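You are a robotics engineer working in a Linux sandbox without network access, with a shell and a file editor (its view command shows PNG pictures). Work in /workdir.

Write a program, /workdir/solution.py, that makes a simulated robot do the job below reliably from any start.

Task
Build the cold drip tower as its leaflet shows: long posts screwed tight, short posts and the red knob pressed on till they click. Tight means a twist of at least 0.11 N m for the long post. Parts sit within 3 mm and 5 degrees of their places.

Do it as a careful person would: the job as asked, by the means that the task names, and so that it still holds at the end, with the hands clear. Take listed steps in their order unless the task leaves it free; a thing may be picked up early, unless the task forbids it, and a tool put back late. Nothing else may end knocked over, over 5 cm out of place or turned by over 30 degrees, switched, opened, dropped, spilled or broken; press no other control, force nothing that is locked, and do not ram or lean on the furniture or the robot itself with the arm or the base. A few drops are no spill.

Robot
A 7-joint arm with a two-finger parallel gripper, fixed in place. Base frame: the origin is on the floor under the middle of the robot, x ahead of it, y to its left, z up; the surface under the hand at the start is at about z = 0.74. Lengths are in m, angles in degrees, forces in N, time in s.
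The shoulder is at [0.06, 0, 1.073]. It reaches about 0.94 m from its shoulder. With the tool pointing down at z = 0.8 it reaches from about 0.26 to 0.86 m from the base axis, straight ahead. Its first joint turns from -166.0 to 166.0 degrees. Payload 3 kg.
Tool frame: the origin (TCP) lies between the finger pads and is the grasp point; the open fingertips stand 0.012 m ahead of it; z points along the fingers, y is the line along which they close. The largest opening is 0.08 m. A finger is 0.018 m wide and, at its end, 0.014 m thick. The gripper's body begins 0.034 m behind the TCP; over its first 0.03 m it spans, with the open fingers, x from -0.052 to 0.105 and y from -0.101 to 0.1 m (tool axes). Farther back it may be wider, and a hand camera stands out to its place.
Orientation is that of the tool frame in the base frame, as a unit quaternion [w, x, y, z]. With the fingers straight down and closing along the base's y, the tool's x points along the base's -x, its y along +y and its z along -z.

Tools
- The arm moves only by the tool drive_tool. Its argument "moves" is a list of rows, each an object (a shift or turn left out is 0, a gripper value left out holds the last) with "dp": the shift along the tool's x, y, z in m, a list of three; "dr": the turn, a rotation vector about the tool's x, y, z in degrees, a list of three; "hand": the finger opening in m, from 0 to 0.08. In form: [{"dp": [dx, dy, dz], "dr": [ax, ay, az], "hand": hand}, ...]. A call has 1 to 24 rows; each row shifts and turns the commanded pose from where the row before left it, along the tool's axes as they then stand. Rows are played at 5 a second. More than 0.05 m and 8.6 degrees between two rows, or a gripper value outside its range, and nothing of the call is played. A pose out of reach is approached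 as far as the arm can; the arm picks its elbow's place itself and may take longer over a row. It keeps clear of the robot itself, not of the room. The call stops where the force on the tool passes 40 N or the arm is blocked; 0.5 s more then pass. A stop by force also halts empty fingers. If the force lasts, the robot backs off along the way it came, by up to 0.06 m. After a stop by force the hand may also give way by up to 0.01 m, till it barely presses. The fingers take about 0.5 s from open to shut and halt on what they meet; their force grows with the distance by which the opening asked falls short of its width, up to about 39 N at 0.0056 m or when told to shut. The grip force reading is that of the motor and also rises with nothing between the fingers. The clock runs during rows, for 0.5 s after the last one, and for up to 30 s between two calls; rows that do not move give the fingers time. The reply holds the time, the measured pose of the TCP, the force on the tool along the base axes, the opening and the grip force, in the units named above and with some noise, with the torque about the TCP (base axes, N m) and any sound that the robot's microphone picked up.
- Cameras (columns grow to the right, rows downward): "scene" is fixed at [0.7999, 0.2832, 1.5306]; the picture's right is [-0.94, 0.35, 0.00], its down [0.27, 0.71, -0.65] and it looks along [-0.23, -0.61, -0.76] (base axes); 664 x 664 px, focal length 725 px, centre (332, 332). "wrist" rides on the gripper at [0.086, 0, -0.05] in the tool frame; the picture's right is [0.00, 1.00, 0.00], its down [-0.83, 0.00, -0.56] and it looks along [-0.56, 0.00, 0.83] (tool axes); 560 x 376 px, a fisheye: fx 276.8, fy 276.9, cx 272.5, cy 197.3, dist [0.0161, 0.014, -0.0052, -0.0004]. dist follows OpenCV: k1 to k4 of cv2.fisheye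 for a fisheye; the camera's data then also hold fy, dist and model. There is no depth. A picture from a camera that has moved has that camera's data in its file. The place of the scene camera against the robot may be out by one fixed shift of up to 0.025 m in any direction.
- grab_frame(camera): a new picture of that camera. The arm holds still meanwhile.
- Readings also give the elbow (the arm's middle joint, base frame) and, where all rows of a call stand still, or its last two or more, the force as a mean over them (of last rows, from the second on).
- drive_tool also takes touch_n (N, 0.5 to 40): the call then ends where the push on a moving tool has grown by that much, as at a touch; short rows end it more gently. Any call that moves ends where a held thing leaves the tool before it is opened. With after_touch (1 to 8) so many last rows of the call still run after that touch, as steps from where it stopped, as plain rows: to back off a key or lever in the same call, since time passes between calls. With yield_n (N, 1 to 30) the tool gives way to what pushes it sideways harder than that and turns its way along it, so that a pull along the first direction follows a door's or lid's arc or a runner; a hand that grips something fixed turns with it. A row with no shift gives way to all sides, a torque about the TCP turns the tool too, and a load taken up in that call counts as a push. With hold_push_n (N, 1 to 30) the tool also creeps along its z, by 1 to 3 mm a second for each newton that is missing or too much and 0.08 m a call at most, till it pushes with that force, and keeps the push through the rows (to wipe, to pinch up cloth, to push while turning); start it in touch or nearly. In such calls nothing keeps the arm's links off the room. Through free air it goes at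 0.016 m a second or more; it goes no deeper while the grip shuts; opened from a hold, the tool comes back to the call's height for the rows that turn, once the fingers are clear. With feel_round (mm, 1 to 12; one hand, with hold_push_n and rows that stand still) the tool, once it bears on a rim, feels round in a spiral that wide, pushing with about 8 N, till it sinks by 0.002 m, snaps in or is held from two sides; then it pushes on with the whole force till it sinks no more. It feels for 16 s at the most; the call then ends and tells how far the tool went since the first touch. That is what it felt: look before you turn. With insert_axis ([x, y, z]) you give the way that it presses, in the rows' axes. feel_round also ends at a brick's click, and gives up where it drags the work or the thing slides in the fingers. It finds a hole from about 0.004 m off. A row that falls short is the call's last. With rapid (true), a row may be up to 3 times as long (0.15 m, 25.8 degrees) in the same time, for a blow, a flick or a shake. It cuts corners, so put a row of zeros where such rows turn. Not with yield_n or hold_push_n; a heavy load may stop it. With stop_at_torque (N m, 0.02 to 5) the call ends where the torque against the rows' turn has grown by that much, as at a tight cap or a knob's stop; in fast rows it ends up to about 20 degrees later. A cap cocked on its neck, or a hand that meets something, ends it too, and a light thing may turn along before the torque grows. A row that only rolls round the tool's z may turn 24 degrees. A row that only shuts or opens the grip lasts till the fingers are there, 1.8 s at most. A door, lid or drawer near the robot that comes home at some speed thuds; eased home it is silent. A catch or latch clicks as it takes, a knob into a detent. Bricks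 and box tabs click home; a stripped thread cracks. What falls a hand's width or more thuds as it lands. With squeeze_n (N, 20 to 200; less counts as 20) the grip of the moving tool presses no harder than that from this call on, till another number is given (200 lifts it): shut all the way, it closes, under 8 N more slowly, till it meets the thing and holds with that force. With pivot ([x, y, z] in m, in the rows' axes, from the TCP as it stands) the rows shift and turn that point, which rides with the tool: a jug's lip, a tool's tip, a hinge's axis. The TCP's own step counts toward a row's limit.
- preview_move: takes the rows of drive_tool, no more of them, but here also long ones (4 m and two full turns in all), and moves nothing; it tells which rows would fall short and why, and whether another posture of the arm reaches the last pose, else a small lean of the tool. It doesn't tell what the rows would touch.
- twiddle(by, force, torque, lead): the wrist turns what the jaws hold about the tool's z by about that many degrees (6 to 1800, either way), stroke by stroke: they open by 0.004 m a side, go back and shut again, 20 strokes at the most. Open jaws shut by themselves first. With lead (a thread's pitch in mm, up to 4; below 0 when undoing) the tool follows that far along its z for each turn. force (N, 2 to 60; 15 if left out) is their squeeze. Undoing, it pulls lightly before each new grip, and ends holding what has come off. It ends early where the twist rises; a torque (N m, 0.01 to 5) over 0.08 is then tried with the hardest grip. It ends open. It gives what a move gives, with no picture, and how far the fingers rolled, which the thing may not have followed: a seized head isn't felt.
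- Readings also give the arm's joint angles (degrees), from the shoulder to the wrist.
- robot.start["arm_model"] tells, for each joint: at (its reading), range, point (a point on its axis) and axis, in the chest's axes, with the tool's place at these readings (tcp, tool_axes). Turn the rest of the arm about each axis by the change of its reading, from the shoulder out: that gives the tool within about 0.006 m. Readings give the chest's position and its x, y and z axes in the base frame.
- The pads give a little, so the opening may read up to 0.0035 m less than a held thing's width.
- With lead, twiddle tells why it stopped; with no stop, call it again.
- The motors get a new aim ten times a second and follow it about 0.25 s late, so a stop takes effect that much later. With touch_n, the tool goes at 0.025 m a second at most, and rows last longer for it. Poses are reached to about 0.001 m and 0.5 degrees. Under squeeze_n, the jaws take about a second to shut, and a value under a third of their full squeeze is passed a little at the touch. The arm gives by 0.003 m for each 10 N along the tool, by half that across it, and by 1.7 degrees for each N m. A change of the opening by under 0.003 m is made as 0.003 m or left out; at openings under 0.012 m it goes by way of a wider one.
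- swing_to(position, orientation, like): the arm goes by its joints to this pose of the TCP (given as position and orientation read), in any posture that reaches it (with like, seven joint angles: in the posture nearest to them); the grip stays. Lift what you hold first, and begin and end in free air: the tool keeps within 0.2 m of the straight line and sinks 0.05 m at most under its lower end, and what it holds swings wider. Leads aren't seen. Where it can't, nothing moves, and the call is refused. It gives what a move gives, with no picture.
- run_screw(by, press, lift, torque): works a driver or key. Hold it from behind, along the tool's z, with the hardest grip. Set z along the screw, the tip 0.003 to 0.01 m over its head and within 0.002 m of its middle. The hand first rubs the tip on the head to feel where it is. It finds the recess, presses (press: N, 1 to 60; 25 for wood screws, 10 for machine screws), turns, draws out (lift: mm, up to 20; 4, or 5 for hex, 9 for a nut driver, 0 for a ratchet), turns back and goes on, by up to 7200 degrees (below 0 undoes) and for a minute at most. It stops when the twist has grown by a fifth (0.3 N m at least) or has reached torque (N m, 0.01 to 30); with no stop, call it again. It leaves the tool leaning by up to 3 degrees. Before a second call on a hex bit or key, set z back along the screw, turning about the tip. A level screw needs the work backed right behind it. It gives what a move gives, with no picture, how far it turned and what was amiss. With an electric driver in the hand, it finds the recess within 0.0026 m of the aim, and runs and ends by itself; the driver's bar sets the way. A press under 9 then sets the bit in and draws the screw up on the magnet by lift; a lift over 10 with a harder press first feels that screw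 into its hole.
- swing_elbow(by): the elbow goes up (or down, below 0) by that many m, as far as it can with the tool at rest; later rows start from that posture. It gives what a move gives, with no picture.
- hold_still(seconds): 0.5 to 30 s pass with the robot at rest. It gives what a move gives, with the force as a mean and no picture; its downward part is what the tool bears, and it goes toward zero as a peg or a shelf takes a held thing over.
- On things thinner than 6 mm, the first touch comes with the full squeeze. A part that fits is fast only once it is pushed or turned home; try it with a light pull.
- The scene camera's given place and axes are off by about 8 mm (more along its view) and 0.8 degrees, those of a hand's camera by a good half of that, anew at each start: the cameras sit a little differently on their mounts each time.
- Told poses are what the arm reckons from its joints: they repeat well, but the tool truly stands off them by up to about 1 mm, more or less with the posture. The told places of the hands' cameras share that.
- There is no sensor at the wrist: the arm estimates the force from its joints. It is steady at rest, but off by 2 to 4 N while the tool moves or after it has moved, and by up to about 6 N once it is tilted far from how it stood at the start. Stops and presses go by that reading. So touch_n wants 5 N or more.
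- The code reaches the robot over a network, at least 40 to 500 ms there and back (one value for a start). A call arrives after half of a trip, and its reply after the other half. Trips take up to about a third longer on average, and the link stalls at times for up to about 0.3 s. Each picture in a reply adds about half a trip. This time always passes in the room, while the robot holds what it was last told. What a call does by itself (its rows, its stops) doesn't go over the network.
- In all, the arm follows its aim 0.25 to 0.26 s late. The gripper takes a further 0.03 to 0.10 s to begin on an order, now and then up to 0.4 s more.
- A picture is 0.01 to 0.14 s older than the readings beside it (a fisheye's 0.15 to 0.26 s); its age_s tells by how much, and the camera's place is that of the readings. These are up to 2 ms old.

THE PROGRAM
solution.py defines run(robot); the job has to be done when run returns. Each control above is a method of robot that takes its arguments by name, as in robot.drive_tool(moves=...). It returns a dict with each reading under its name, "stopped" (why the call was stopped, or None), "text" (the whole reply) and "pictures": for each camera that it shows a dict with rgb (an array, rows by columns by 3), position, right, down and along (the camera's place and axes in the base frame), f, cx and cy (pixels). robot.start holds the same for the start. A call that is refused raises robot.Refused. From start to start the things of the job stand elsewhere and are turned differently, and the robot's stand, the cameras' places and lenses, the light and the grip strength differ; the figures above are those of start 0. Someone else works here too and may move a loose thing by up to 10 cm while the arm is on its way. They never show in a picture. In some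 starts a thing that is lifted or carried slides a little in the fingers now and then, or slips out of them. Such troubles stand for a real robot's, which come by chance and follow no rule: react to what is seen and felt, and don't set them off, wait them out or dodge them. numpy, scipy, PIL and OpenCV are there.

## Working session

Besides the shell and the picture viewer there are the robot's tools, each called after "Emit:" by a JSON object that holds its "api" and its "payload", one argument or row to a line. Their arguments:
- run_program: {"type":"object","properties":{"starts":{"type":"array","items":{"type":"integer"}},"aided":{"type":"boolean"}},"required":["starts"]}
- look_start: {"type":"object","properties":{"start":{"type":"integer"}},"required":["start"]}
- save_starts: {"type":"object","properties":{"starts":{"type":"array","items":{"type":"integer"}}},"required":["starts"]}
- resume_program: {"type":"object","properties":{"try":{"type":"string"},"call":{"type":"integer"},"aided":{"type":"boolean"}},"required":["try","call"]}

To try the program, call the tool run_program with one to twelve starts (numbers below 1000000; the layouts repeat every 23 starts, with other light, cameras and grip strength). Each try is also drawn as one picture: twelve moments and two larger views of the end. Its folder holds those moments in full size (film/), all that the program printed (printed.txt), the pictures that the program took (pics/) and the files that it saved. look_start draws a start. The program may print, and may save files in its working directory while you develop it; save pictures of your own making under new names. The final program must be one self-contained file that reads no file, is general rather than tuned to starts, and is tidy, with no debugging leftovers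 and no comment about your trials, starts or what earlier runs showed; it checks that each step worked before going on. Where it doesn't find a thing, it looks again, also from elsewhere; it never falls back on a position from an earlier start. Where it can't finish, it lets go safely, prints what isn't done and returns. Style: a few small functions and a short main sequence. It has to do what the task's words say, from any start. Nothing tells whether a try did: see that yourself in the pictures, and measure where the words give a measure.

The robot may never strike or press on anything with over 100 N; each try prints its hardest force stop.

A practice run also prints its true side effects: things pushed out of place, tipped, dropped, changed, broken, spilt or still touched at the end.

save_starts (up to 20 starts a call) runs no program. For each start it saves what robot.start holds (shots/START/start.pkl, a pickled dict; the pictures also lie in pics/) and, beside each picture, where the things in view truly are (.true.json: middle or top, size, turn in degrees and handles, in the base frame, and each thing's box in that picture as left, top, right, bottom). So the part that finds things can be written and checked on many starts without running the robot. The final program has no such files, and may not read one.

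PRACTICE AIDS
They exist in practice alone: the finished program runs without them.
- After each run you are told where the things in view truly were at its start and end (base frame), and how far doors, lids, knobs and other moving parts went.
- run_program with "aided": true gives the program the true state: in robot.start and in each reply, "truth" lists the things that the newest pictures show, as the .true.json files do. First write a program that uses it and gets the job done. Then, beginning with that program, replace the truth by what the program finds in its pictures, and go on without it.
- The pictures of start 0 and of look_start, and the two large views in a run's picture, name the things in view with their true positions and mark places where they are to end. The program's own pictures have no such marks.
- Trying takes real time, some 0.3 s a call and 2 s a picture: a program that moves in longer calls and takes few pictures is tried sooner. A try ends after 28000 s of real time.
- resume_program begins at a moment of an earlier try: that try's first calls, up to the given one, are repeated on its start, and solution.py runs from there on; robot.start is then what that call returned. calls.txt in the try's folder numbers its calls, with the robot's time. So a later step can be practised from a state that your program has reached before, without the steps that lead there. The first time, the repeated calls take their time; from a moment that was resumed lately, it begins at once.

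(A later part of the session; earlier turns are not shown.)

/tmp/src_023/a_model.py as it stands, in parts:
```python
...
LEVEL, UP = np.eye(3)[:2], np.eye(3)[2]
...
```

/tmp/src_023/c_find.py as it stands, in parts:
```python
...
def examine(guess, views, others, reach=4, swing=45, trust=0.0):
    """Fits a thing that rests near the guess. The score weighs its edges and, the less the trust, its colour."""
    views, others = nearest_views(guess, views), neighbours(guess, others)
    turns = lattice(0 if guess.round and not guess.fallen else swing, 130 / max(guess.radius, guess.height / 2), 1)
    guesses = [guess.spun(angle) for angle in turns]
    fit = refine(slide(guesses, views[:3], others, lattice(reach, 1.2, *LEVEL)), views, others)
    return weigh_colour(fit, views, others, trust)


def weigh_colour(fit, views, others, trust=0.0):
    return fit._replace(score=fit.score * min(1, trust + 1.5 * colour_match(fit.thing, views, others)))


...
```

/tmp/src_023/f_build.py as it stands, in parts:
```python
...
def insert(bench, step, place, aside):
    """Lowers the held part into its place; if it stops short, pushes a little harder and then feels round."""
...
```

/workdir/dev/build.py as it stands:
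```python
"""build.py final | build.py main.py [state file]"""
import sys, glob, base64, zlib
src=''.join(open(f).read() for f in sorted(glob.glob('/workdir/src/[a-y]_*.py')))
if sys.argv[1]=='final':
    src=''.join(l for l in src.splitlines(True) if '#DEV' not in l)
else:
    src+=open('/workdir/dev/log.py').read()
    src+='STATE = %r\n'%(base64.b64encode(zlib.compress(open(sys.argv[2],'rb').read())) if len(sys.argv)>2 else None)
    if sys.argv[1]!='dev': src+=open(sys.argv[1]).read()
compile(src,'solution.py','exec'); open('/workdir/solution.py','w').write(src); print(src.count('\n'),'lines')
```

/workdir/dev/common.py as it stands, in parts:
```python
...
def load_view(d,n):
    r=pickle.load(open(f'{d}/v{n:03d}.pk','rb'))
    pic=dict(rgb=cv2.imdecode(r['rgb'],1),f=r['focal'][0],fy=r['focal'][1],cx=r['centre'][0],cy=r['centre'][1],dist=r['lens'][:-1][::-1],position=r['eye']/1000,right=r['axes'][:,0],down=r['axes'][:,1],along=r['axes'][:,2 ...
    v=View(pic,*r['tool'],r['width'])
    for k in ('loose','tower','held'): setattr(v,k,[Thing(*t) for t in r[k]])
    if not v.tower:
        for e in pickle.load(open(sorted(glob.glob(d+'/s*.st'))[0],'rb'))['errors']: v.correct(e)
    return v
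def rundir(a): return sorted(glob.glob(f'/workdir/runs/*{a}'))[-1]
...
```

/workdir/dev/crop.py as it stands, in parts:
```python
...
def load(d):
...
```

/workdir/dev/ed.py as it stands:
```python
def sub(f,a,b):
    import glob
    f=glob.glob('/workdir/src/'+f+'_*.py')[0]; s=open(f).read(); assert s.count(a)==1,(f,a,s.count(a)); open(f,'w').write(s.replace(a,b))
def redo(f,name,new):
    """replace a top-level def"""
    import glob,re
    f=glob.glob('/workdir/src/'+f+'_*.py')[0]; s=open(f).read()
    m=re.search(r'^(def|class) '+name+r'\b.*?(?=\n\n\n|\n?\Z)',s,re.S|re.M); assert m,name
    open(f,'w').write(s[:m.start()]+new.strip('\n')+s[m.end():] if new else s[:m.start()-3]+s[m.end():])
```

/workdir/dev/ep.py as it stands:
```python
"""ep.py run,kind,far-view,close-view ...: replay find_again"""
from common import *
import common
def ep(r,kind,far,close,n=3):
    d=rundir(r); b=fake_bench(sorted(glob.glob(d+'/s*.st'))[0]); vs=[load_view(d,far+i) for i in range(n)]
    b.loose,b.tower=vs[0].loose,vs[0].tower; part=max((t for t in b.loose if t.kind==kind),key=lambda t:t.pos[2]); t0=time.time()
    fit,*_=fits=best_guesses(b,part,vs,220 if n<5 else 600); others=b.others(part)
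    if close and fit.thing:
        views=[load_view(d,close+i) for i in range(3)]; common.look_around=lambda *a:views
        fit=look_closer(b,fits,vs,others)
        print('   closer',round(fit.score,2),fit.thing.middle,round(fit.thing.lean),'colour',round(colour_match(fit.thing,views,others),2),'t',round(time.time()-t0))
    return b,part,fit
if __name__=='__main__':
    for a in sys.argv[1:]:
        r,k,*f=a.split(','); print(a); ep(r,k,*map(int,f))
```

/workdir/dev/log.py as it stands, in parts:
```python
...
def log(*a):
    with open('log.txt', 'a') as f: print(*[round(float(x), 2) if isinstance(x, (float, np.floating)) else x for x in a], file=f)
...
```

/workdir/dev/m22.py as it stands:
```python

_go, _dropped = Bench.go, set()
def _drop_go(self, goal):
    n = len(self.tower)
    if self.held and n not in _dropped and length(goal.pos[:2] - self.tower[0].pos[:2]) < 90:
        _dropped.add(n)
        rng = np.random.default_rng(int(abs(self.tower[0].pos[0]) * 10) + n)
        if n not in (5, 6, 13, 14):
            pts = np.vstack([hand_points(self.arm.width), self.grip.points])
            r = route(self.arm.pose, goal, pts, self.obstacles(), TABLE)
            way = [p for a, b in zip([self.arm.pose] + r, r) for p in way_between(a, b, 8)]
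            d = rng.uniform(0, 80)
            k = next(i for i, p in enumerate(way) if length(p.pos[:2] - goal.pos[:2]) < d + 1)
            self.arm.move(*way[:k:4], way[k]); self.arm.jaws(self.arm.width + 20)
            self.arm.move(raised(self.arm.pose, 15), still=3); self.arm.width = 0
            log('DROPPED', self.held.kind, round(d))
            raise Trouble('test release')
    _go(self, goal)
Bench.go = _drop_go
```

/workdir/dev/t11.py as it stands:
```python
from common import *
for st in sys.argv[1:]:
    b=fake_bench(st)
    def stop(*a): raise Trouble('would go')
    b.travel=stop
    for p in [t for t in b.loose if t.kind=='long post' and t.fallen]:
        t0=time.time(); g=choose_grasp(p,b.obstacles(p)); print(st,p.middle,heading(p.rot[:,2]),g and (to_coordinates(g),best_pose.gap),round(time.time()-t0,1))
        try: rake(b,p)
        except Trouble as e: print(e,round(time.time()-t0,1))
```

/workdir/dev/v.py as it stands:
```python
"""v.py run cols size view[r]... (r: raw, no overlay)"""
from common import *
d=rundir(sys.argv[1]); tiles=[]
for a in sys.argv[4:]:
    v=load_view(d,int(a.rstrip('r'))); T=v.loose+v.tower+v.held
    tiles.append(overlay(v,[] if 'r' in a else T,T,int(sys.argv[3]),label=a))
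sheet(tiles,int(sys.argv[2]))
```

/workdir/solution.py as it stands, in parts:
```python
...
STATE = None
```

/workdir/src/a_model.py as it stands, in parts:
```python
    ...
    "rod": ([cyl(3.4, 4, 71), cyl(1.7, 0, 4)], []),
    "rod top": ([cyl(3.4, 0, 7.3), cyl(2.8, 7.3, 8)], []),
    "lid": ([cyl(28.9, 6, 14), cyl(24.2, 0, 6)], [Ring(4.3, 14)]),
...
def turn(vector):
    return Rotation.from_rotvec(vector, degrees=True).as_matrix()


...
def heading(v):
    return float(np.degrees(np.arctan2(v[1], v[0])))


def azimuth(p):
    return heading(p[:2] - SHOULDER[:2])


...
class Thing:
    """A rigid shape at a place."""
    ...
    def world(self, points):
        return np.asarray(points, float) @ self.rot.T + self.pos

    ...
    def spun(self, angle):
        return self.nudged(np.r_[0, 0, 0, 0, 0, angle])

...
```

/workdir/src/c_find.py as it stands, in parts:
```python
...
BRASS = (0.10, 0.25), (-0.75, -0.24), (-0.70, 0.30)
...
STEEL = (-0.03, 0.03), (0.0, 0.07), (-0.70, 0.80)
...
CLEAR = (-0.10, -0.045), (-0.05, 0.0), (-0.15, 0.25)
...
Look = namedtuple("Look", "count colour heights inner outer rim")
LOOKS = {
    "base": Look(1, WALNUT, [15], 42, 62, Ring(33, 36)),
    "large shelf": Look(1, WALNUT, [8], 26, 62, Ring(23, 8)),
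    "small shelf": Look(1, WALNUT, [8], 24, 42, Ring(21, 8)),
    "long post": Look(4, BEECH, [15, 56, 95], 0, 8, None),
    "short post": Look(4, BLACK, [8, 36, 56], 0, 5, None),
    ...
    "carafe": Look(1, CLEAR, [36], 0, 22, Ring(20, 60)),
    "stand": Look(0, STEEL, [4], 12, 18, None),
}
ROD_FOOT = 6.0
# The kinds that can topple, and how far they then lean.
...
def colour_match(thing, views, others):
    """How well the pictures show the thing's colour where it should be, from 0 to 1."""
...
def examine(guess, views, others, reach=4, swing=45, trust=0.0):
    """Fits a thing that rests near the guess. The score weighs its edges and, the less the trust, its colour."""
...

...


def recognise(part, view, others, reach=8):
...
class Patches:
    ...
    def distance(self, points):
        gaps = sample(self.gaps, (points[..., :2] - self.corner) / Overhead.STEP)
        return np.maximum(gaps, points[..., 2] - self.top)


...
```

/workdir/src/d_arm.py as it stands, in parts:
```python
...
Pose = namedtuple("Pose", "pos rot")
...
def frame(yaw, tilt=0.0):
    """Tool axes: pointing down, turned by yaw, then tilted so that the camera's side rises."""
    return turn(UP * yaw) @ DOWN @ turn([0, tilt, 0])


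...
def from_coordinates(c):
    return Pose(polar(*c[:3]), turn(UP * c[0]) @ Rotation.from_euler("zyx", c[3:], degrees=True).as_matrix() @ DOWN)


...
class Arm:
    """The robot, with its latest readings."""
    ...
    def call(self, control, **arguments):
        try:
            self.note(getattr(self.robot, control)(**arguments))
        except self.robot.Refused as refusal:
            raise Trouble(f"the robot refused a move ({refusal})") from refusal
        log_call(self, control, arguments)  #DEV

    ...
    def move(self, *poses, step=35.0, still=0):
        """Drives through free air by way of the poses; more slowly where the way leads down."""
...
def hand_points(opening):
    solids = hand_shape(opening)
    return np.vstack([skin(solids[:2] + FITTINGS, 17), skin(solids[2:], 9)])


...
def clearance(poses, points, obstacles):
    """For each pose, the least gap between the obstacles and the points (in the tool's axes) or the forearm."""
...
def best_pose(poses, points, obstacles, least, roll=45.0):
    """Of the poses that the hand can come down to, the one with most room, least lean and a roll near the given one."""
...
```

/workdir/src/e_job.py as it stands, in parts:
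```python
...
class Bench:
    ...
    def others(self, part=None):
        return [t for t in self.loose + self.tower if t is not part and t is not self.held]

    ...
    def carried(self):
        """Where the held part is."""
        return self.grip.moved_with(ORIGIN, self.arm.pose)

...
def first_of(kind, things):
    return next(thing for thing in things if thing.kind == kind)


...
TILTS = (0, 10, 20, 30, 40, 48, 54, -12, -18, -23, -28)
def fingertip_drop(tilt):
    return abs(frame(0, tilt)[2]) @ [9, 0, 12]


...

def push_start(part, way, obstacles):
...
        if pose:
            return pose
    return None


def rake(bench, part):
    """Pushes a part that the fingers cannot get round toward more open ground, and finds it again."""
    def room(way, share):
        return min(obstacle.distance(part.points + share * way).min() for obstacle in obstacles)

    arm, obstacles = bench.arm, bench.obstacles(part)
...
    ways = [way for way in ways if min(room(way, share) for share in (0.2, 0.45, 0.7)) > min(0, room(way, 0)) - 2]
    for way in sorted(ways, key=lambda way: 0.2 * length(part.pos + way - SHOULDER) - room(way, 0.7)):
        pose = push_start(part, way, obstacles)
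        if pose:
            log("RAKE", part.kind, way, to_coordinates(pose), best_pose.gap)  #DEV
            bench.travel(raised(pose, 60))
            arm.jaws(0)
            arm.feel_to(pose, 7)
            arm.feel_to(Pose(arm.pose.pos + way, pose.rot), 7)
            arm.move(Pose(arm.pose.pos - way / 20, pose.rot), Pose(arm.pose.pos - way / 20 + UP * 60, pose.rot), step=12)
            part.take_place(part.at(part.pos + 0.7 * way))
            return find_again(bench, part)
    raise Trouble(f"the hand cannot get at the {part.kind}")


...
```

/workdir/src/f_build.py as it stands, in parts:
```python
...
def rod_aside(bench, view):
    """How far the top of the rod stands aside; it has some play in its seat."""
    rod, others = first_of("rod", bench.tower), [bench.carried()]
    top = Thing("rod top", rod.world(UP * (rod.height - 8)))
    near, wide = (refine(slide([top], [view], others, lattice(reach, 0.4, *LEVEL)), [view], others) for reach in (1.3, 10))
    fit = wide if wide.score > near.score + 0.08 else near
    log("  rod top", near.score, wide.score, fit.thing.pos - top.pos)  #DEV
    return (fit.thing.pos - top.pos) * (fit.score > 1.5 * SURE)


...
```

View /tmp/a.jpg

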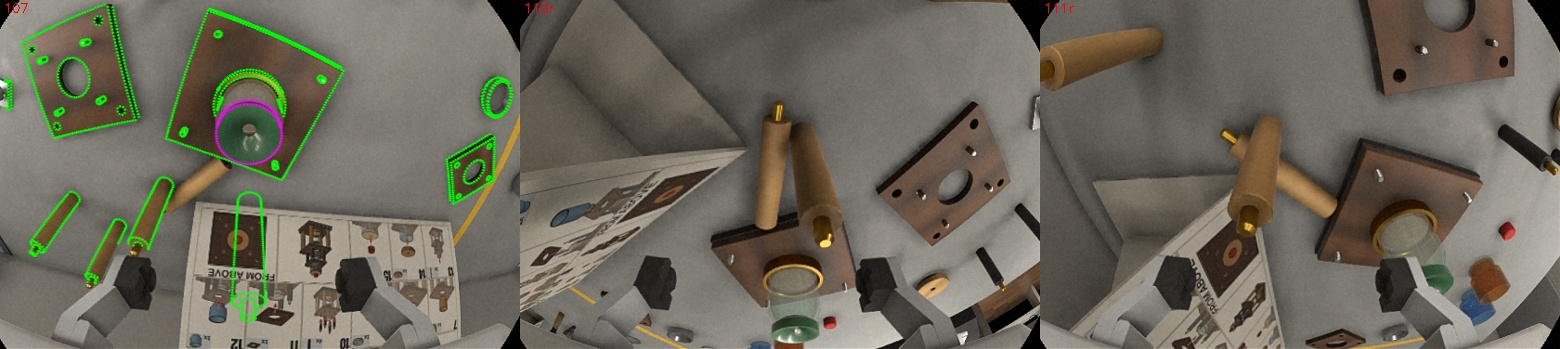

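```bash
cd /workdir && python - <<'E'
import sys; sys.path.insert(0,'dev')
from ed import *
redo('e','push_start','''
def push_start(part, way, obstacles):
    """The pose from which the shut fingers can push the part that way: at its middle, or else near an end."""
    axes, points = turn(UP * heading(way)), hand_points(0)
    ahead, aside, _ = (part.points @ axes).T
    for y in aside.min() + np.ptp(aside) * np.array([0.5, 0.12, 0.88]):
        tip = axes @ [ahead[abs(aside - y) < 12].min() - 20, y, part.bottom + 3]
        hands = [(frame(azimuth(tip) + roll, tilt), fingertip_drop(tilt)) for roll in range(-105, 196, 15) for tilt in TILTS]
        poses = [Pose(tip + np.r_[-8 * rot[:2, 2], drop], rot) for rot, drop in hands]
        for share in (0, 1, 0.33, 0.67):
            later = [Pose(pose.pos + share * way, pose.rot) for pose in poses]
            poses = poses and list(compress(poses, (clearance(later, points, obstacles) > 1) & list(map(reachable, later))))
        pose = best_pose(poses, points, obstacles + [part], 1)
        if pose:
            return pose
    return None
''')
sub('e','ways = [turn(UP * angle)[:, 0] * 85 for angle in range(0, 360, 6)]','ways = [turn(UP * (heading(part.rot[:, 2]) + angle))[:, 0] * 85 for angle in range(0, 360, 10)]')
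redo('c','weigh_colour','''
def weigh(fit, views, others, trust):
    """Weighs the score of the edges: by the colour, up for clear glass, down for a fallen part that sticks in another."""
    thing = fit.thing
    faint = LOOKS[thing.kind].colour is CLEAR
    sunk = thing.fallen and any(other.distance(thing.points).min() < -4 for other in others)
    colour = min(1, trust + 1.5 * colour_match(thing, views, others))
    return fit._replace(score=fit.score * colour * (1 + 0.4 * faint - 0.2 * sunk))
''')
s=open('src/c_find.py').read(); open('src/c_find.py','w').write(s.replace('weigh_colour(','weigh('))
E
cd dev; sed -i 's/ and (t.fallen or t.pos\[0\]>900)/ and t.fallen/' t11.py; python t11.py /tmp/x107.st /tmp/x108.st; python ep.py "022_start107,long post,107,110"  "022_start108,long post,79,82"; python v.py 022_start108 3 520 82r 83r 84r
```

```text
/tmp/x107.st [816.29   0.03 750.34] 134.28921590828355 None 2.9
the hand cannot get at the long post 4.8
/tmp/x108.st [805.89 146.07 750.94] 92.39321782843408 None 4.1
RAKE long post [-11.25 -84.25   0.  ] [ 16.94 774.33 756.32 -15.35 -11.58  -3.16] 5.951788791195973
would go 13.0
022_start107,long post,107,110
  AGAIN long post [(0.59, array([825.,  -9., 752.]), 90)]
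   closer 0.57 [824.89  -8.74 751.67] 90 colour 0.82 t 2
022_start108,long post,79,82
  AGAIN long post [(0.45, array([806., 133., 750.]), 90), (0.46, array([807., 133., 755.]), 92)]
   closer 0.54 [806.67 133.97 750.34] 90 colour 0.94 t 5
```

View /tmp/a.jpg

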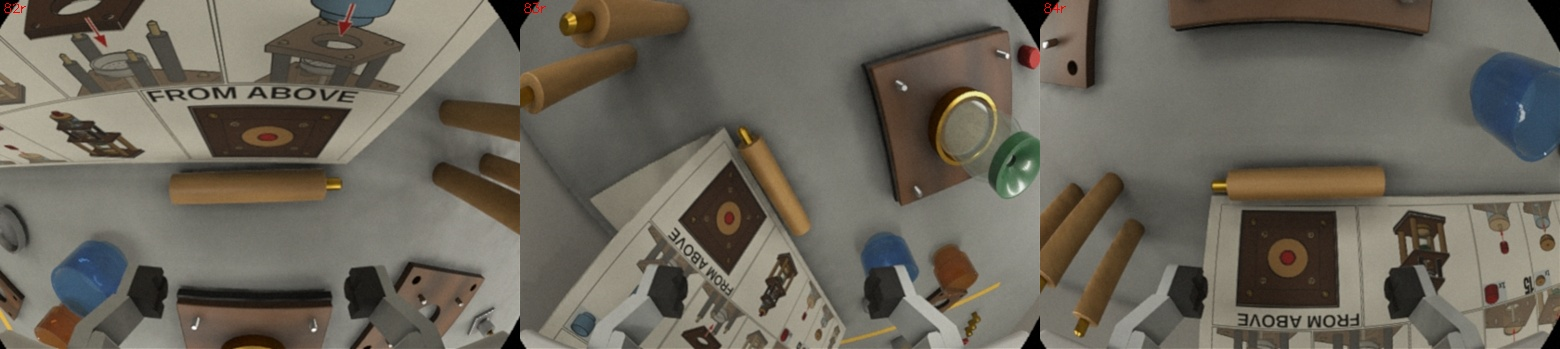

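```bash
cd /workdir && python - <<'E'
import sys; sys.path.insert(0,'dev')
from ed import *
redo('c','weigh','''
def weigh(fit, views, others, trust):
    """Weighs the score of the edges by the colour. Clear glass has faint edges; a post's pin tells its ends apart."""
    thing = fit.thing
    weight = min(1, trust + 1.5 * colour_match(thing, views, others)) * (1.4 if LOOKS[thing.kind].colour is CLEAR else 1)
    if thing.fallen and any(other.distance(thing.points).min() < -4 for other in others):
        weight *= 0.8
    if thing.fallen and thing.kind.endswith("post"):
        weight *= 0.8 + 0.3 * colour_match(tip_of(thing), views, others)
    return fit._replace(score=fit.score * weight)


def tip_of(thing):
    return Thing("brass tip", thing.world(UP * (thing.height - 8)), thing.rot)
''')
s=open('src/a_model.py').read(); open('src/a_model.py','w').write(s.replace('"rod top"','"brass tip"'))
sub('c','''    "stand": Look(0, STEEL, [4], 12, 18, None),
''','''    "stand": Look(0, STEEL, [4], 12, 18, None),
    "brass tip": Look(0, BRASS, [1, 5], 0, 2, None),
''')
sub('f','''    rod, others = first_of("rod", bench.tower), [bench.carried()]
    top = Thing("rod top", rod.world(UP * (rod.height - 8)))
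''','''    top, others = tip_of(first_of("rod", bench.tower)), [bench.carried()]
''')
E
cd dev; cat > t12.py <<'E'
from ep import *
for r,k,f,c in (('022_start107','long post',107,110),('022_start108','long post',79,82)):
    b,p,fit=ep(r,k,f,c)
    for n in (f,c):
        vs=[load_view(rundir(r),n+i) for i in range(3)]
        print([round(examine(g,vs,b.others(p),14,20,.35).score,2) for g in (fit.thing,fit.thing.spun(180))])
    st='/tmp/x%s.st'%r[-3:]; d=pickle.load(open(st,'rb'))
    d['loose']=[(k,fit.thing.pos,fit.thing.rot) if t[0]==k and t[2][2,2]<.5 else t for t in d['loose']]; pickle.dump(d,open(st,'wb'))
E
python t12.py; python t11.py /tmp/x107.st /tmp/x108.st; cd ..; sed -i 's/^_go, _dropped = Bench.go, set()/_go, _dropped = Bench.go, set(range(8))/' dev/m22.py; python dev/build.py dev/m22.py /tmp/x108.st
```

```text
  AGAIN long post [(0.62, array([825.,  -9., 752.]), 90)]
   closer 0.59 [824.89  -8.74 751.67] 90 colour 0.82 t 3
[0.62, 0.44]
[0.59, 0.45]
  AGAIN long post [(0.49, array([807., 133., 755.]), 92), (0.49, array([807., 133., 755.]), 92)]
   closer 0.41 [806.79 133.94 752.1 ] 89 colour 0.95 t 5
[0.54, 0.38]
[0.41, 0.37]
/tmp/x107.st [824.89  -8.74 751.67] -45.76423823973296 (array([  0.08, 755.33, 755.73, 148.15, -13.69,  -8.36]), np.float64(4.443939476678214)) 1.6
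the hand cannot get at the long post 3.2
/tmp/x108.st [806.79 133.94 752.1 ] -86.95713962062113 None 3.8
RAKE long post [-10.3  -84.37   0.  ] [ 16.11 770.95 755.27 -15.     0.    -0.  ] 2.1652350528634337
would go 11.7
1787 lines
```

Emit:
{"api": "resume_program", "payload": {
  "try": "022_start108",
  "call": 274
}}

```text
start 108: the program ran to its end; ended at 2362 s after 711 calls; force stops 0; side effects: none; picture: runs/024_start108/film.png
truly, at the start (base frame, m): drip tower base middle [0.635, 0.136, 0.758], turned -90.0 degrees; cork coaster middle [0.375, 0.256, 0.744], turned 169.0 degrees; glass carafe middle [0.498, 0.17, 0.77], turned -80.0 degrees; carafe collar middle [0.483, 0.39, 0.748], turned 123.0 degrees; large shelf middle [0.649, -0.056, 0.75], turned -16.0 degrees; amber grounds glass middle [0.638, 0.353, 0.768], turned -114.0 degrees; filter disc middle [0.768, 0.155, 0.761], turned -55.0 degrees; spreader dish middle [0.751, 0.411, 0.747], turned -102.0 degrees; small shelf middle [0.639, 0.514, 0.745], turned 45.0 degrees; blue water glass middle [0.729, 0.272, 0.768], turned 69.0 degrees; valve rod middle [0.597, -0.196, 0.781], turned -79.0 degrees; water glass lid middle [0.374, 0.111, 0.747], turned -34.0 degrees; long post middle [0.777, 0.04, 0.799], turned 112.0 degrees; long post middle [0.815, -0.025, 0.799], turned 76.0 degrees; long post middle [0.867, -0.023, 0.799], turned 58.0 degrees; long post middle [0.826, -0.083, 0.799], turned 76.0 degrees
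truly, at the end (base frame, m): drip tower base middle [0.634, 0.135, 0.758], turned -90.0 degrees; cork coaster middle [0.634, 0.135, 0.766], turned 70.0 degrees; glass carafe middle [0.634, 0.135, 0.8], turned -83.0 degrees; large shelf middle [0.634, 0.135, 0.878], turned 0.0 degrees; amber grounds glass middle [0.633, 0.134, 0.885], turned -164.0 degrees; spreader dish middle [0.634, 0.134, 0.915], turned -80.0 degrees; small shelf middle [0.639, 0.514, 0.745], turned 45.0 degrees; blue water glass middle [0.729, 0.272, 0.768], turned 69.0 degrees; valve rod middle [0.597, -0.196, 0.781], turned -79.0 degrees; water glass lid middle [0.374, 0.111, 0.747], turned -34.0 degrees; long post middle [0.685, 0.084, 0.822], turned -150.0 degrees; long post middle [0.583, 0.186, 0.822], turned 104.0 degrees; long post middle [0.583, 0.084, 0.822], turned 75.0 degrees; long post middle [0.685, 0.186, 0.822], turned 76.0 degrees; short post middle [0.604, 0.08, 0.77], turned 2.0 degrees; short post middle [0.667, 0.168, 0.916], turned 100.0 degrees
A mishap: a part has slipped from the fingers.
A mishap: test release.
A mishap: test release.
A mishap: the amber glass is not to be seen.
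A mishap: test release.
A mishap: test release.
A mishap: test release.
A mishap: test release.
A mishap: the hand cannot get at the short post.
A mishap: the hand cannot get at the short post.
A mishap: the hand cannot get at the short post.
A mishap: the hand cannot get at the short post.
A mishap: the hand cannot get at the short post.
A mishap: the hand cannot get at the short post.
Stopped, as the short post could not be put in.
Not done: short post, small shelf, blue glass, rod, lid, knob.
```

```bash
cd /workdir && cat > dev/k.sh <<'E'
#!/bin/bash
# k.sh run: key events with the number of the last view
awk '/^    view/{v=$2;next} /== STATE/{s=$4;next} /TROUBLE|FELT|SLID|AGAIN|CLOSER|DOUBT|NOTICED|CLEAR|ROOM|RAKE|TOP PRESS|DROPPED|swing \{.position/{print "s" s, "v" v, $0}' $(ls -d /workdir/runs/*$1 | tail -1)/log.txt | grep -v "test release" | sed -E 's/array//g; s/ +/ /g; s/\.([],])/\1/g' | cut -c1-${2:-190}
E
chmod +x dev/k.sh; dev/k.sh 024_start108
```

```text
s274 v CLEAR long post
s274 v RAKE long post [-10.3 -84.4 0. ] [ 16.1 771. 755.3 -15. 0. -0. ] 2.17
s274 v2 AGAIN long post [(0.54, ([801, 57, 752]), 90), (0.4, ([800, 70, 752]), 89)]
s274 v5 CLOSER 0.61 [800.9 56.9 751.7] 90
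s274 v5 ROOM for long post
s274 v10 ROOM for long post
s274 v13 TROUBLE a part has slipped from the fingers
s274 v16 AGAIN long post [(0.59, ([815, -26, 799]), 0), (0.3, ([815, -26, 843]), 0)]
s402 v45 SLID 0.55 0.57 0.59 [-0.2 -0. -0.6]
s440 v49 DROPPED large shelf 57
s440 v52 AGAIN large shelf [(0.11, ([661, 110, 890]), 0), (0.56, ([644, 108, 880]), 30)]
s440 v55 CLOSER 0.6 [643.9 108.2 880.2] 30
s486 v63 DROPPED amber glass 15
s486 v66 AGAIN amber glass [(0.28, ([604, 182, 767]), 90), (0.12, ([635, 121, 916]), 0), (0.21, ([627, 128, 902]), 36)]
s486 v69 CLOSER 0.06 [603.1 169.8 766.8] 90
s486 v78 AGAIN amber glass [(0.21, ([586, 158, 776]), 100), (0.13, ([639, 117, 916]), 0), (0.19, ([628, 122, 906]), 29)]
s486 v81 CLOSER 0.21 [595.1 177.1 752.5] 102
s486 v90 AGAIN amber glass [(0.26, ([204, 528, 767]), 90)]
s486 v90 #576 t1439 swing {'position': [0.6076, 0.0886, 1.1095], 'orientation': [0.0, 0.988, 0.153, 0.003], 'like': [9.190635407804466, 0, 0, 111.2, -36.8, 77.2, -162.4]} [ 607.4 88.2 1109.7
s486 v93 CLOSER 0.09 [641.1 101.2 916. ] 0
s486 v93 TROUBLE the amber glass is not to be seen
s486 v96 AGAIN amber glass [(0.32, ([587, 94, 767]), 104), (0.12, ([635, 122, 916]), 0), (0.22, ([626, 125, 902]), 39)]
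s486 v99 CLOSER 0.16 [586.8 98.1 767.4] 104
s486 v108 AGAIN amber glass [(0.1, ([846, 135, 768]), 0), (0.15, ([637, 117, 916]), 0), (0.26, ([625, 124, 888]), 14)]
s486 v108 #637 t1593 swing {'position': [0.6022, 0.1152, 1.1099], 'orientation': [0.001, 0.987, 0.162, 0.004], 'like': [11.995129921071811, 0, 0, 112.8, -20.8, 69.9, -171.7]} [ 602.3 115.2 1
s486 v109 #645 t1618 swing {'position': [0.604, 0.1115, 1.1092], 'orientation': [-0.001, -0.554, 0.832, -0.001], 'like': [11.58310470165074, 0, 0, 112.9, 0.1, 67.3, -55.8]} [ 603.9 111.7 110
s486 v110 #653 t1639 swing {'position': [0.6082, 0.0825, 1.1098], 'orientation': [0.0, 0.51, 0.86, -0.002], 'like': [8.558362023045888, 0, 0, 113.1, 0.4, 67.4, 69.7]} [ 608.1 82.6 1109.7] F 
s486 v111 CLOSER 0.54 [631.9 126.9 894.8] 25
s655 v111 #661 t1662 swing {'position': [0.6025, 0.1124, 1.1097], 'orientation': [0.003, -0.695, 0.719, 0.001], 'like': [11.705433183804836, 0, 0, 113.5, 1.4, 66.8, -77.4]} [ 602.7 112.9 110
s655 v114 #675 t1688 swing {'position': [0.5997, 0.1248, 1.1105], 'orientation': [0.0, -0.435, 0.9, -0.001], 'like': [13.020200454703488, 0, 0, 113.2, 1.1, 67.2, -39.5]} [ 600.3 124. 1110.5]
s683 v119 DROPPED filter 26
s683 v122 AGAIN filter [(0.61, ([548, -61, 761]), 0)]
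s726 v131 SLID 0.12 0.42 0.43 [-0.4 -0.3 -3.5]
s726 v135 DROPPED spreader 26
s726 v138 AGAIN spreader [(0.1, ([634, 160, 957]), 0), (0.52, ([639, 157, 920]), 0)]
s783 v146 DROPPED short post 0
s783 v149 AGAIN short post [(0.38, ([418, -17, 780]), 6), (0.58, ([666, 166, 916]), 0)]
s866 v167 DROPPED short post 70
s866 v170 AGAIN short post [(0.21, ([598, 89, 778]), 0), (0.32, ([609, 53, 761]), 28)]
s866 v170 #894 t2072 swing {'position': [0.6119, 0.0465, 1.11], 'orientation': [-0.001, 0.993, 0.117, 0.004], 'like': [4.816046614416664, 0, 0, 111.1, -40.0, 79.1, -160.4]} [ 612.4 46.1 1110
s866 v171 #903 t2103 swing {'position': [0.6145, -0.0174, 1.1094], 'orientation': [-0.001, -0.611, 0.792, -0.001], 'like': [-1.7973300848719822, 0, 0, 113.1, 0.2, 67.2, -77.2]} [ 614.4 -17. 
s866 v172 #911 t2130 swing {'position': [0.6149, 0.0041, 1.1103], 'orientation': [-0.003, 0.507, 0.862, 0.001], 'like': [0.4233346932202048, 0, 0, 112.8, 0.5, 67.6, 61.0]} [ 614.8 4.1 1109.3
s866 v173 CLOSER 0.12 [606.8 50.4 760.7] 28
s866 v173 #920 t2155 swing {'position': [0.5332, -0.2879, 1.1114], 'orientation': [0.0, 0.271, 0.963, -0.001], 'like': [-31.31678361930725, 0, 0, 113.2, 1.1, 67.2, -0.7]} [ 533.2 -288. 1111.
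s866 v174 #927 t2172 swing {'position': [0.615, 0.0159, 1.1099], 'orientation': [0.003, -0.016, 1.0, 0.002], 'like': [1.6409978075842957, 0, 0, 113.3, 1.3, 66.9, -1.1]} [ 615.1 16.1 1109.1] 
s866 v175 #934 t2189 swing {'position': [0.5329, 0.2912, 1.1103], 'orientation': [0.0, -0.271, 0.963, 0.0], 'like': [31.62372319715987, 0, 0, 112.9, 1.3, 67.3, -0.8]} [ 532.6 291.3 1109.8] F
s866 v176 #941 t2207 swing {'position': [0.5917, 0.1591, 1.1098], 'orientation': [0.0, 0.801, -0.598, -0.002], 'like': [16.658702208762307, 0, 0, 112.9, 0.7, 67.3, -90.3]} [ 591.8 158.9 1108
s866 v177 #948 t2226 swing {'position': [0.532, 0.2913, 1.1099], 'orientation': [0.0, 0.962, 0.272, 0.002], 'like': [31.681267205575413, 0, 0, 112.0, -27.5, 72.6, -160.1]} [ 532.5 291.2 1109
s866 v182 AGAIN short post [(0.35, ([ 723, -470, 748]), 90), (0.3, ([602, 66, 786]), 10)]
s866 v185 CLOSER 0.29 [ 716.8 -463.3 747.7] 90
s971 v185 TROUBLE the hand cannot get at the short post
s973 v185 TROUBLE the hand cannot get at the short post
s975 v185 TROUBLE the hand cannot get at the short post
s977 v185 TROUBLE the hand cannot get at the short post
s979 v185 TROUBLE the hand cannot get at the short post
s981 v185 TROUBLE the hand cannot get at the short post
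```

```bash
cd /workdir && cat dev/joints.py; python dev/joints.py 024_start108 566 582; echo; python dev/joints.py 024_start108 630 662
```

```text
import sys,re
t=open(f'/workdir/runs/{sys.argv[1]}/full.txt').read()
a,b=int(sys.argv[2]),int(sys.argv[3])
for blk in t.split('\n# ')[1:]:
    n=int(blk.split()[0])
    if a<=n<=b:
        g=lambda k:(re.search(k+r': (.*)',blk) or [0,''])[1]
        print(n,blk.split()[1][:7],g('\nposition'),g('joint angles'),g('elbow'),g('wrist_force'),(re.search(r'(stopped|out of reach).*',blk) or [''])[0][:120])
567 drive_t [0.7377, -0.1734, 1.0005] [-31.9, 20.9, 16.6, 115.5, -20.6, 10.8, -164.6] [0.2312, -0.0789, 1.3399] [-0.5, 2.4, 1.6] 
569 drive_t [0.6403, 0.0159, 0.9804] [-13.5, 11.8, 15.6, 117.9, -4.0, 51.0, -87.4] [0.204, -0.012, 1.3659] [0.3, -0.2, 0.1] 
571 drive_t [0.5919, 0.0869, 0.9806] [-84.1, 38.1, 85.1, 138.5, -129.3, 18.3, -87.5] [0.162, -0.1911, 1.317] [-1.2, 2.6, 0.7] 
572 drive_t [0.5917, 0.0858, 0.9819] [-84.5, 38.7, 85.2, 138.4, -130.3, 17.9, -87.5] [0.1608, -0.1941, 1.3151] [-1.3, 1.8, 0.9] 
573 swing_e [0.5921, 0.0854, 0.982] [-71.7, 15.7, 76.1, 130.8, -161.1, 3.9, -37.4] [0.169, -0.0741, 1.372] [-0.9, 1.4, 0.8] out of reach, approached as far as the arm can: row 1
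574 drive_t [0.591, 0.0868, 0.9821] [-71.7, 15.5, 75.8, 130.9, -158.7, 3.6, -40.1] [0.169, -0.0741, 1.372] [-1.0, 1.8, 0.5] 
575 drive_t [0.6076, 0.0886, 1.1095] [-73.6, 36.0, 97.8, 111.2, -36.8, 77.2, -162.4] [0.188, -0.1461, 1.3349] [-1.5, 0.9, 0.1] 
576 swing_t [0.6074, 0.0882, 1.1097] [21.2, -0.5, -12.0, 113.4, -0.2, 66.9, -188.1] [0.139, 0.012, 1.39] [0.2, 0.8, 0.0] 
577 drive_t [0.5926, 0.0866, 0.9813] [122.9, -14.1, -111.6, 153.6, 10.8, -29.4, -202.1] [0.1819, -0.0481, 1.372] [-2.0, 1.9, 0.1] 
579 drive_t [0.6534, 0.094, 1.0072] [47.7, 16.3, -41.3, 111.8, 12.9, 56.3, -94.9] [0.1999, 0.073, 1.359] [-0.7, 1.2, 1.3] 
580 swing_e [0.6544, 0.0932, 1.0076] [22.9, 13.0, -14.8, 111.9, 4.0, 55.4, -88.9] [0.2051, 0.0391, 1.3631] [-0.5, 0.8, 1.8] out of reach, approached as far as the arm can: row 1
581 drive_t [0.6543, 0.0937, 1.0071] [22.9, 13.2, -14.8, 111.6, 4.6, 55.7, -88.8] [0.206, 0.039, 1.363] [0.3, 0.2, 1.8] 

630 drive_t [0.6273, -0.1241, 0.9796] [-5.2, 11.4, -7.3, 118.1, 1.7, 50.4, -90.9] [0.2011, -0.023, 1.3659] [0.4, -0.8, 0.5] 
632 drive_t [0.584, 0.1109, 0.9917] [29.6, -2.3, -13.2, 148.0, 29.0, 0.1, -210.0] [0.128, 0.0171, 1.392] [-2.3, 1.3, -0.2] 
633 drive_t [0.5841, 0.1114, 0.9691] [104.9, -18.4, -102.8, 141.3, -74.8, 6.6, -128.3] [0.168, -0.093, 1.3669] [-0.6, 0.5, 0.5] 
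634 swing_e [0.5839, 0.1105, 0.9684] [114.6, -7.4, -111.1, 146.7, -42.2, -2.9, -153.1] [0.1593, -0.031, 1.383] [-0.7, 1.5, 0.0] out of reach, approached as far as the arm can: row 1
635 drive_t [0.583, 0.1116, 0.9685] [114.5, -7.2, -110.8, 146.8, -42.3, -3.0, -152.9] [0.1589, -0.03, 1.3829] [-0.3, 1.0, 0.0] 
636 drive_t [0.6022, 0.1152, 1.1099] [104.2, -19.3, -84.8, 112.8, -20.8, 69.9, -171.7] [0.164, -0.074, 1.3739] [-0.4, 0.0, 1.9] 
637 swing_t [0.6023, 0.1152, 1.1099] [24.9, -0.6, -12.8, 113.5, -0.5, 66.7, -186.2] [0.1371, 0.016, 1.3899] [-0.5, 1.0, 2.1] 
638 drive_t [0.5837, 0.1114, 0.969] [100.8, -28.7, -97.3, 140.3, -84.0, 15.7, -124.5] [0.1711, -0.1429, 1.3449] [-1.2, 1.0, -0.2] 
640 drive_t [0.6215, 0.1156, 0.9908] [128.5, -22.2, -112.9, 118.2, -24.9, 55.2, -38.6] [0.212, -0.0699, 1.3529] [0.2, 1.1, 0.3] 
641 drive_t [0.6215, 0.1156, 0.9794] [129.9, -23.5, -114.3, 118.3, -26.6, 54.7, -37.4] [0.219, -0.072, 1.349] [0.8, 0.2, 0.7] 
642 swing_e [0.6216, 0.1153, 0.9792] [151.9, -13.6, -138.8, 119.2, -11.6, 51.1, -47.6] [0.2053, -0.0161, 1.3648] [0.4, 0.4, 1.1] out of reach, approached as far as the arm can: row 1
643 drive_t [0.6215, 0.115, 0.9794] [151.6, -13.4, -138.6, 119.7, -11.3, 50.4, -47.9] [0.2029, -0.0161, 1.366] [0.1, -0.1, 1.1] 
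644 drive_t [0.604, 0.1115, 1.1092] [132.4, 0.3, -120.8, 112.9, 0.1, 67.3, -55.8] [0.1398, 0.0182, 1.3892] [-0.5, 1.9, 0.1] 
645 swing_t [0.6039, 0.1117, 1.1084] [132.4, 0.2, -120.8, 113.1, 0.1, 67.2, -55.7] [0.14, 0.0172, 1.389] [-0.9, 2.0, 0.3] 
646 drive_t [0.6216, 0.1152, 0.9795] [138.2, -18.0, -124.0, 118.9, -19.0, 52.5, -42.6] [0.2111, -0.043, 1.3591] [0.8, -0.5, 1.0] 
648 drive_t [0.6481, 0.0872, 0.9907] [138.3, -32.2, -130.8, 100.3, 6.9, 73.6, 60.8] [0.2611, -0.096, 1.3119] [-0.6, -1.1, 1.5] 
649 drive_t [0.6487, 0.0874, 0.9688] [139.0, -34.2, -131.4, 100.9, 5.3, 71.7, 61.1] [0.269, -0.0999, 1.3039] [-0.6, -1.2, 0.4] 
650 swing_e [0.6488, 0.0873, 0.9689] [155.6, -27.5, -151.8, 100.5, 17.3, 73.5, 53.1] [0.2679, -0.0511, 1.3201] [-0.3, -1.7, -0.4] out of reach, approached as far as the arm can: row 1
651 drive_t [0.6487, 0.087, 0.9688] [155.3, -27.4, -151.6, 100.8, 17.5, 73.1, 52.6] [0.267, -0.0521, 1.3199] [-0.5, -1.8, -0.2] 
652 drive_t [0.6082, 0.0825, 1.1098] [134.0, 0.6, -125.6, 113.1, 0.4, 67.4, 69.7] [0.139, 0.0139, 1.3889] [0.0, 0.8, 0.4] 
653 swing_t [0.6081, 0.0826, 1.1097] [133.7, 0.6, -125.3, 113.1, 0.4, 67.4, 69.6] [0.139, 0.0139, 1.3889] [0.4, 0.8, 1.3] 
654 drive_t [0.6485, 0.0873, 0.9683] [136.8, -35.4, -128.7, 101.3, 3.1, 71.1, 62.5] [0.2679, -0.1072, 1.3008] [-0.1, -0.9, 0.8] 
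656 drive_t [0.6297, 0.1188, 0.9733] [110.8, -46.0, -99.4, 124.8, -34.8, 40.6, -56.8] [0.2201, -0.192, 1.2828] [-1.0, 1.0, 0.5] 
657 drive_t [0.6295, 0.1189, 0.9732] [110.8, -45.6, -99.5, 125.0, -35.1, 40.3, -56.6] [0.22, -0.191, 1.284] [-0.6, 0.7, 0.2] 
658 swing_e [0.6295, 0.1191, 0.9726] [148.3, -12.0, -139.4, 126.0, 24.7, 36.9, -97.5] [0.1959, -0.021, 1.3688] [-1.2, 0.3, 0.1] out of reach, approached as far as the arm can: row 1
659 drive_t [0.6294, 0.1191, 0.9734] [148.1, -11.9, -139.3, 125.9, 24.7, 37.0, -97.4] [0.1959, -0.021, 1.3688] [-1.6, 0.8, -0.1] 
660 drive_t [0.6025, 0.1124, 1.1097] [131.0, 1.2, -119.8, 113.5, 1.4, 66.8, -77.4] [0.1372, 0.0211, 1.3901] [0.1, 0.6, -0.3] 
661 swing_t [0.6027, 0.1129, 1.1092] [146.9, 0.8, -135.4, 113.5, 0.9, 66.7, -77.0] [0.1368, 0.019, 1.3899] [0.1, 0.7, 0.7] 
662 drive_t [0.6287, 0.1184, 0.9726] [127.2, -18.8, -117.9, 126.6, 10.2, 35.0, -87.6] [0.202, -0.0662, 1.3602] [-0.5, -0.2, 0.9] 
```

```bash
cd /workdir/dev && python v.py 024_start108 3 520 64r 65r 66r 168r 169r 170r 183r 184r 185r
```

```text
(no output)
```

View /tmp/a.jpg

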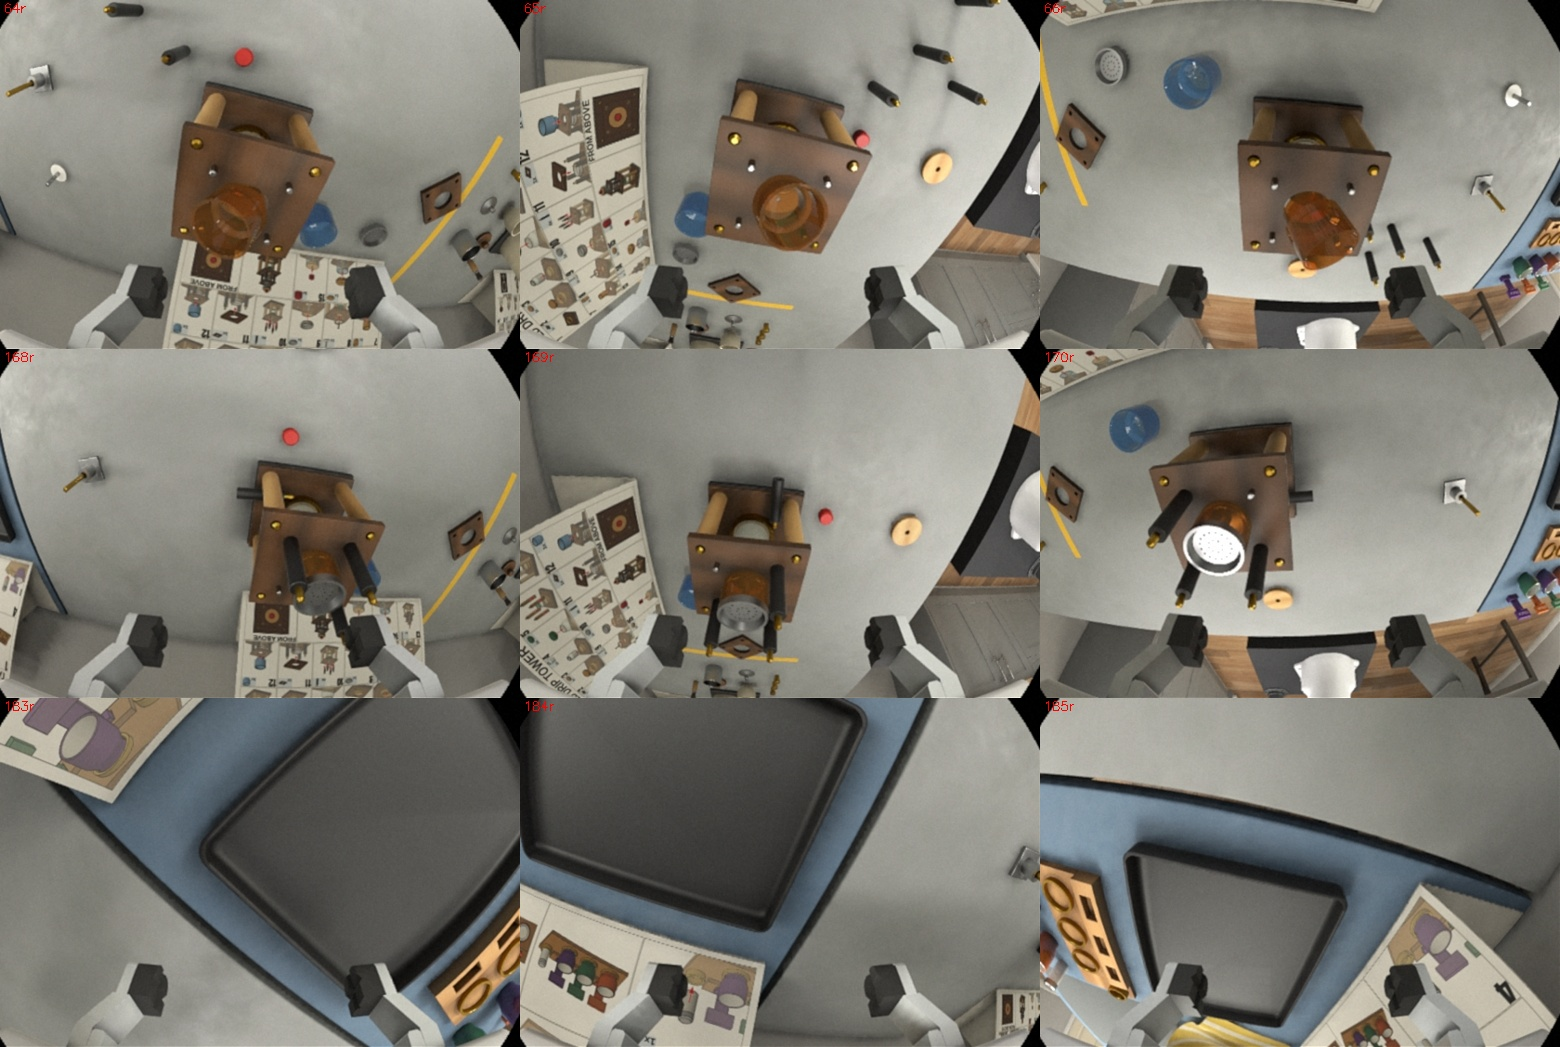

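```bash
cd /workdir && grep -A14 "^# 645 " runs/024_start108/full.txt | cut -c1-300; python - <<'E'
import pickle,glob
d=pickle.load(open(sorted(glob.glob('/workdir/shots/*/start.pkl'))[0],'rb')); print(d['arm_model'])
E
cat > dev/m23.py <<'E'

def run(robot):
    arm = Arm(robot)
    def show(tag): print(tag, arm.pose.pos.round(), arm.reply["joint angles"], arm.reply["time_s"], arm.reply["stopped"])
    def swing(j, tag):
        try:
            arm.call("swing_to", position=arm.reply["position"], orientation=arm.reply["orientation"], like=j + arm.reply["joint angles"][len(j):]); show(tag)
        except Trouble as t: print(tag, t)
    for r in (555, 590, 610, 520):
        arm.move(from_coordinates([10, 555, 1080, 45, 0, 0]), still=2)
        swing([140, 0, -130], 'mirror')
        arm.move(from_coordinates([10, r, 1080, 45, 0, 0]), still=2); show('at')
        swing([10, (r - 545) / 8, 0, arm.reply["joint angles"][3], 0], 'reset')
E
python dev/build.py dev/m23.py
```

```text
# 645 swing_to {'position': [0.604, 0.1115, 1.1092], 'orientation': [-0.001, -0.554, 0.832, -0.001], 'like': [11.58310470165074, 0, 0, 112.9, 0.1, 67.3, -55.8]} 
 time_s: 1617.5
position: [0.6039, 0.1117, 1.1084]
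orientation: [-0.001, -0.554, 0.832, -0.001]
wrist_force: [-0.9, 2.0, 0.3]
moment: [-0.2, -0.23, 0.02]
grip_width: 0.0799
finger_force: 0.1
joint angles: [132.4, 0.2, -120.8, 113.1, 0.1, 67.2, -55.7]
elbow: [0.14, 0.0172, 1.389]
chest position: [-0.0, 0.0001, 1.0729]
chest axes: [[1.0, 0.0, 0.0], [0.0, 1.0, 0.0], [0.0, 0.0, 1.0]]
# 646 drive_tool {'moves': 19} 
 time_s: 1621.9
position: [0.6216, 0.1152, 0.9795]
{'at': [-65.01, -20.2, -2.28, 149.79, -1.07, 50.35, -66.52], 'range': [[-164.0, 164.0], [-99.0, 99.0], [-164.0, 164.0], [6.0, 174.0], [-164.0, 164.0], [-33.0, 179.0], [-209.0, 119.0]], 'point': [[0.06, 0.0, 0.0], [0.06, 0.0, 0.0], [0.0139, 0.0989, 0.2966], [0.0436, 0.0274, 0.325], [0.1812, -0.2927, 0.1438], [0.1812, -0.2927, 0.1438], [0.2163, -0.3735, 0.0368]], 'axis': [[0.0, 0.0, 1.0], [0.9064, 0.4225, 0.0], [-0.1459, 0.3129, 0.9385], [0.9214, 0.3883, 0.0138], [0.3072, -0.7065, -0.6376], [0.9169, 0.3992, -0.0006], [-0.0002, -0.001, -1.0]], 'slides': [False, False, False, False, False, False, False], 'tcp': [0.2163, -0.3736, -0.0632], 'tool_axes': [[-1.0, -0.0008, 0.0002], [-0.0008, 1.0, -0.001], [-0.0002, -0.001, -1.0]]}
1781 lines
```

Emit:
{"api": "run_program", "payload": {
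  "starts": [108],
  "aided": true
}}

```text
start 108: the program ran to its end; ended at 42 s after 16 calls; force stops 0; side effects: none; picture: runs/025_start108/film.png
truly, at the start (base frame, m): drip tower base middle [0.635, 0.136, 0.758], turned -90.0 degrees; cork coaster middle [0.375, 0.256, 0.744], turned 169.0 degrees; glass carafe middle [0.498, 0.17, 0.77], turned -80.0 degrees; carafe collar middle [0.483, 0.39, 0.748], turned 123.0 degrees; large shelf middle [0.649, -0.056, 0.75], turned -16.0 degrees; amber grounds glass middle [0.638, 0.353, 0.768], turned -114.0 degrees; filter disc middle [0.768, 0.155, 0.761], turned -55.0 degrees; spreader dish middle [0.751, 0.411, 0.747], turned -102.0 degrees; small shelf middle [0.639, 0.514, 0.745], turned 45.0 degrees; blue water glass middle [0.729, 0.272, 0.768], turned 69.0 degrees; valve rod middle [0.597, -0.196, 0.781], turned -79.0 degrees; water glass lid middle [0.374, 0.111, 0.747], turned -34.0 degrees; long post middle [0.777, 0.04, 0.799], turned 112.0 degrees; long post middle [0.815, -0.025, 0.799], turned 76.0 degrees; long post middle [0.867, -0.023, 0.799], turned 58.0 degrees; long post middle [0.826, -0.083, 0.799], turned 76.0 degrees
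truly, at the end (base frame, m): drip tower base middle [0.635, 0.136, 0.758], turned -90.0 degrees; cork coaster middle [0.375, 0.256, 0.744], turned 169.0 degrees; glass carafe middle [0.498, 0.17, 0.77], turned -80.0 degrees; carafe collar middle [0.483, 0.39, 0.748], turned 123.0 degrees; large shelf middle [0.649, -0.056, 0.75], turned -16.0 degrees; amber grounds glass middle [0.638, 0.353, 0.768], turned -114.0 degrees; filter disc middle [0.768, 0.155, 0.761], turned -55.0 degrees; spreader dish middle [0.751, 0.411, 0.747], turned -102.0 degrees; small shelf middle [0.639, 0.514, 0.745], turned 45.0 degrees; blue water glass middle [0.729, 0.272, 0.768], turned 69.0 degrees; valve rod middle [0.597, -0.196, 0.781], turned -79.0 degrees; water glass lid middle [0.374, 0.111, 0.747], turned -34.0 degrees; long post middle [0.777, 0.04, 0.799], turned 112.0 degrees; long post middle [0.815, -0.025, 0.799], turned 76.0 degrees; long post middle [0.867, -0.023, 0.799], turned 58.0 degrees; long post middle [0.826, -0.083, 0.799], turned 76.0 degrees
mirror [ 606.   97. 1080.] [-53.7, 1.6, 64.3, 116.3, -1.7, 62.8, -43.6] 7.4 None
at [ 607.   96. 1080.] [-53.5, 2.5, 64.2, 115.8, -2.5, 63.4, -43.0] 8.7 None
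reset [ 607.   96. 1080.] [-20.0, 1.2, 30.2, 115.8, -0.6, 63.3, -44.4] 11.2 None
mirror [ 607.   97. 1080.] [126.1, -2.8, -115.2, 115.6, -3.0, 63.6, -42.7] 17.5 None
at [ 641.  102. 1080.] [136.2, -12.2, -122.5, 108.3, -11.2, 65.5, -37.2] 18.6 None
reset [ 641.  103. 1080.] [3.4, 7.0, 6.9, 108.5, -1.0, 64.7, -44.4] 23.1 None
mirror [ 606.   96. 1080.] [-52.0, 1.3, 62.3, 116.5, -1.0, 62.7, -44.1] 28.9 None
at [ 661.  106. 1080.] [-42.5, 18.4, 58.6, 103.3, -17.1, 67.9, -33.5] 30.3 None
reset [ 660.  106. 1080.] [3.7, 10.3, 6.8, 104.0, -1.3, 65.7, -43.9] 32.6 None
mirror [ 607.   96. 1080.] [-51.2, 1.7, 61.6, 116.2, -1.7, 62.8, -44.2] 38.5 None
at [ 572.   90. 1080.] [-50.6, -9.6, 58.3, 122.8, 9.0, 62.8, -52.1] 39.9 None
reset [ 572.   90. 1080.] [7.2, -4.8, 2.6, 122.8, 0.4, 62.3, -45.6] 42.4 None
```

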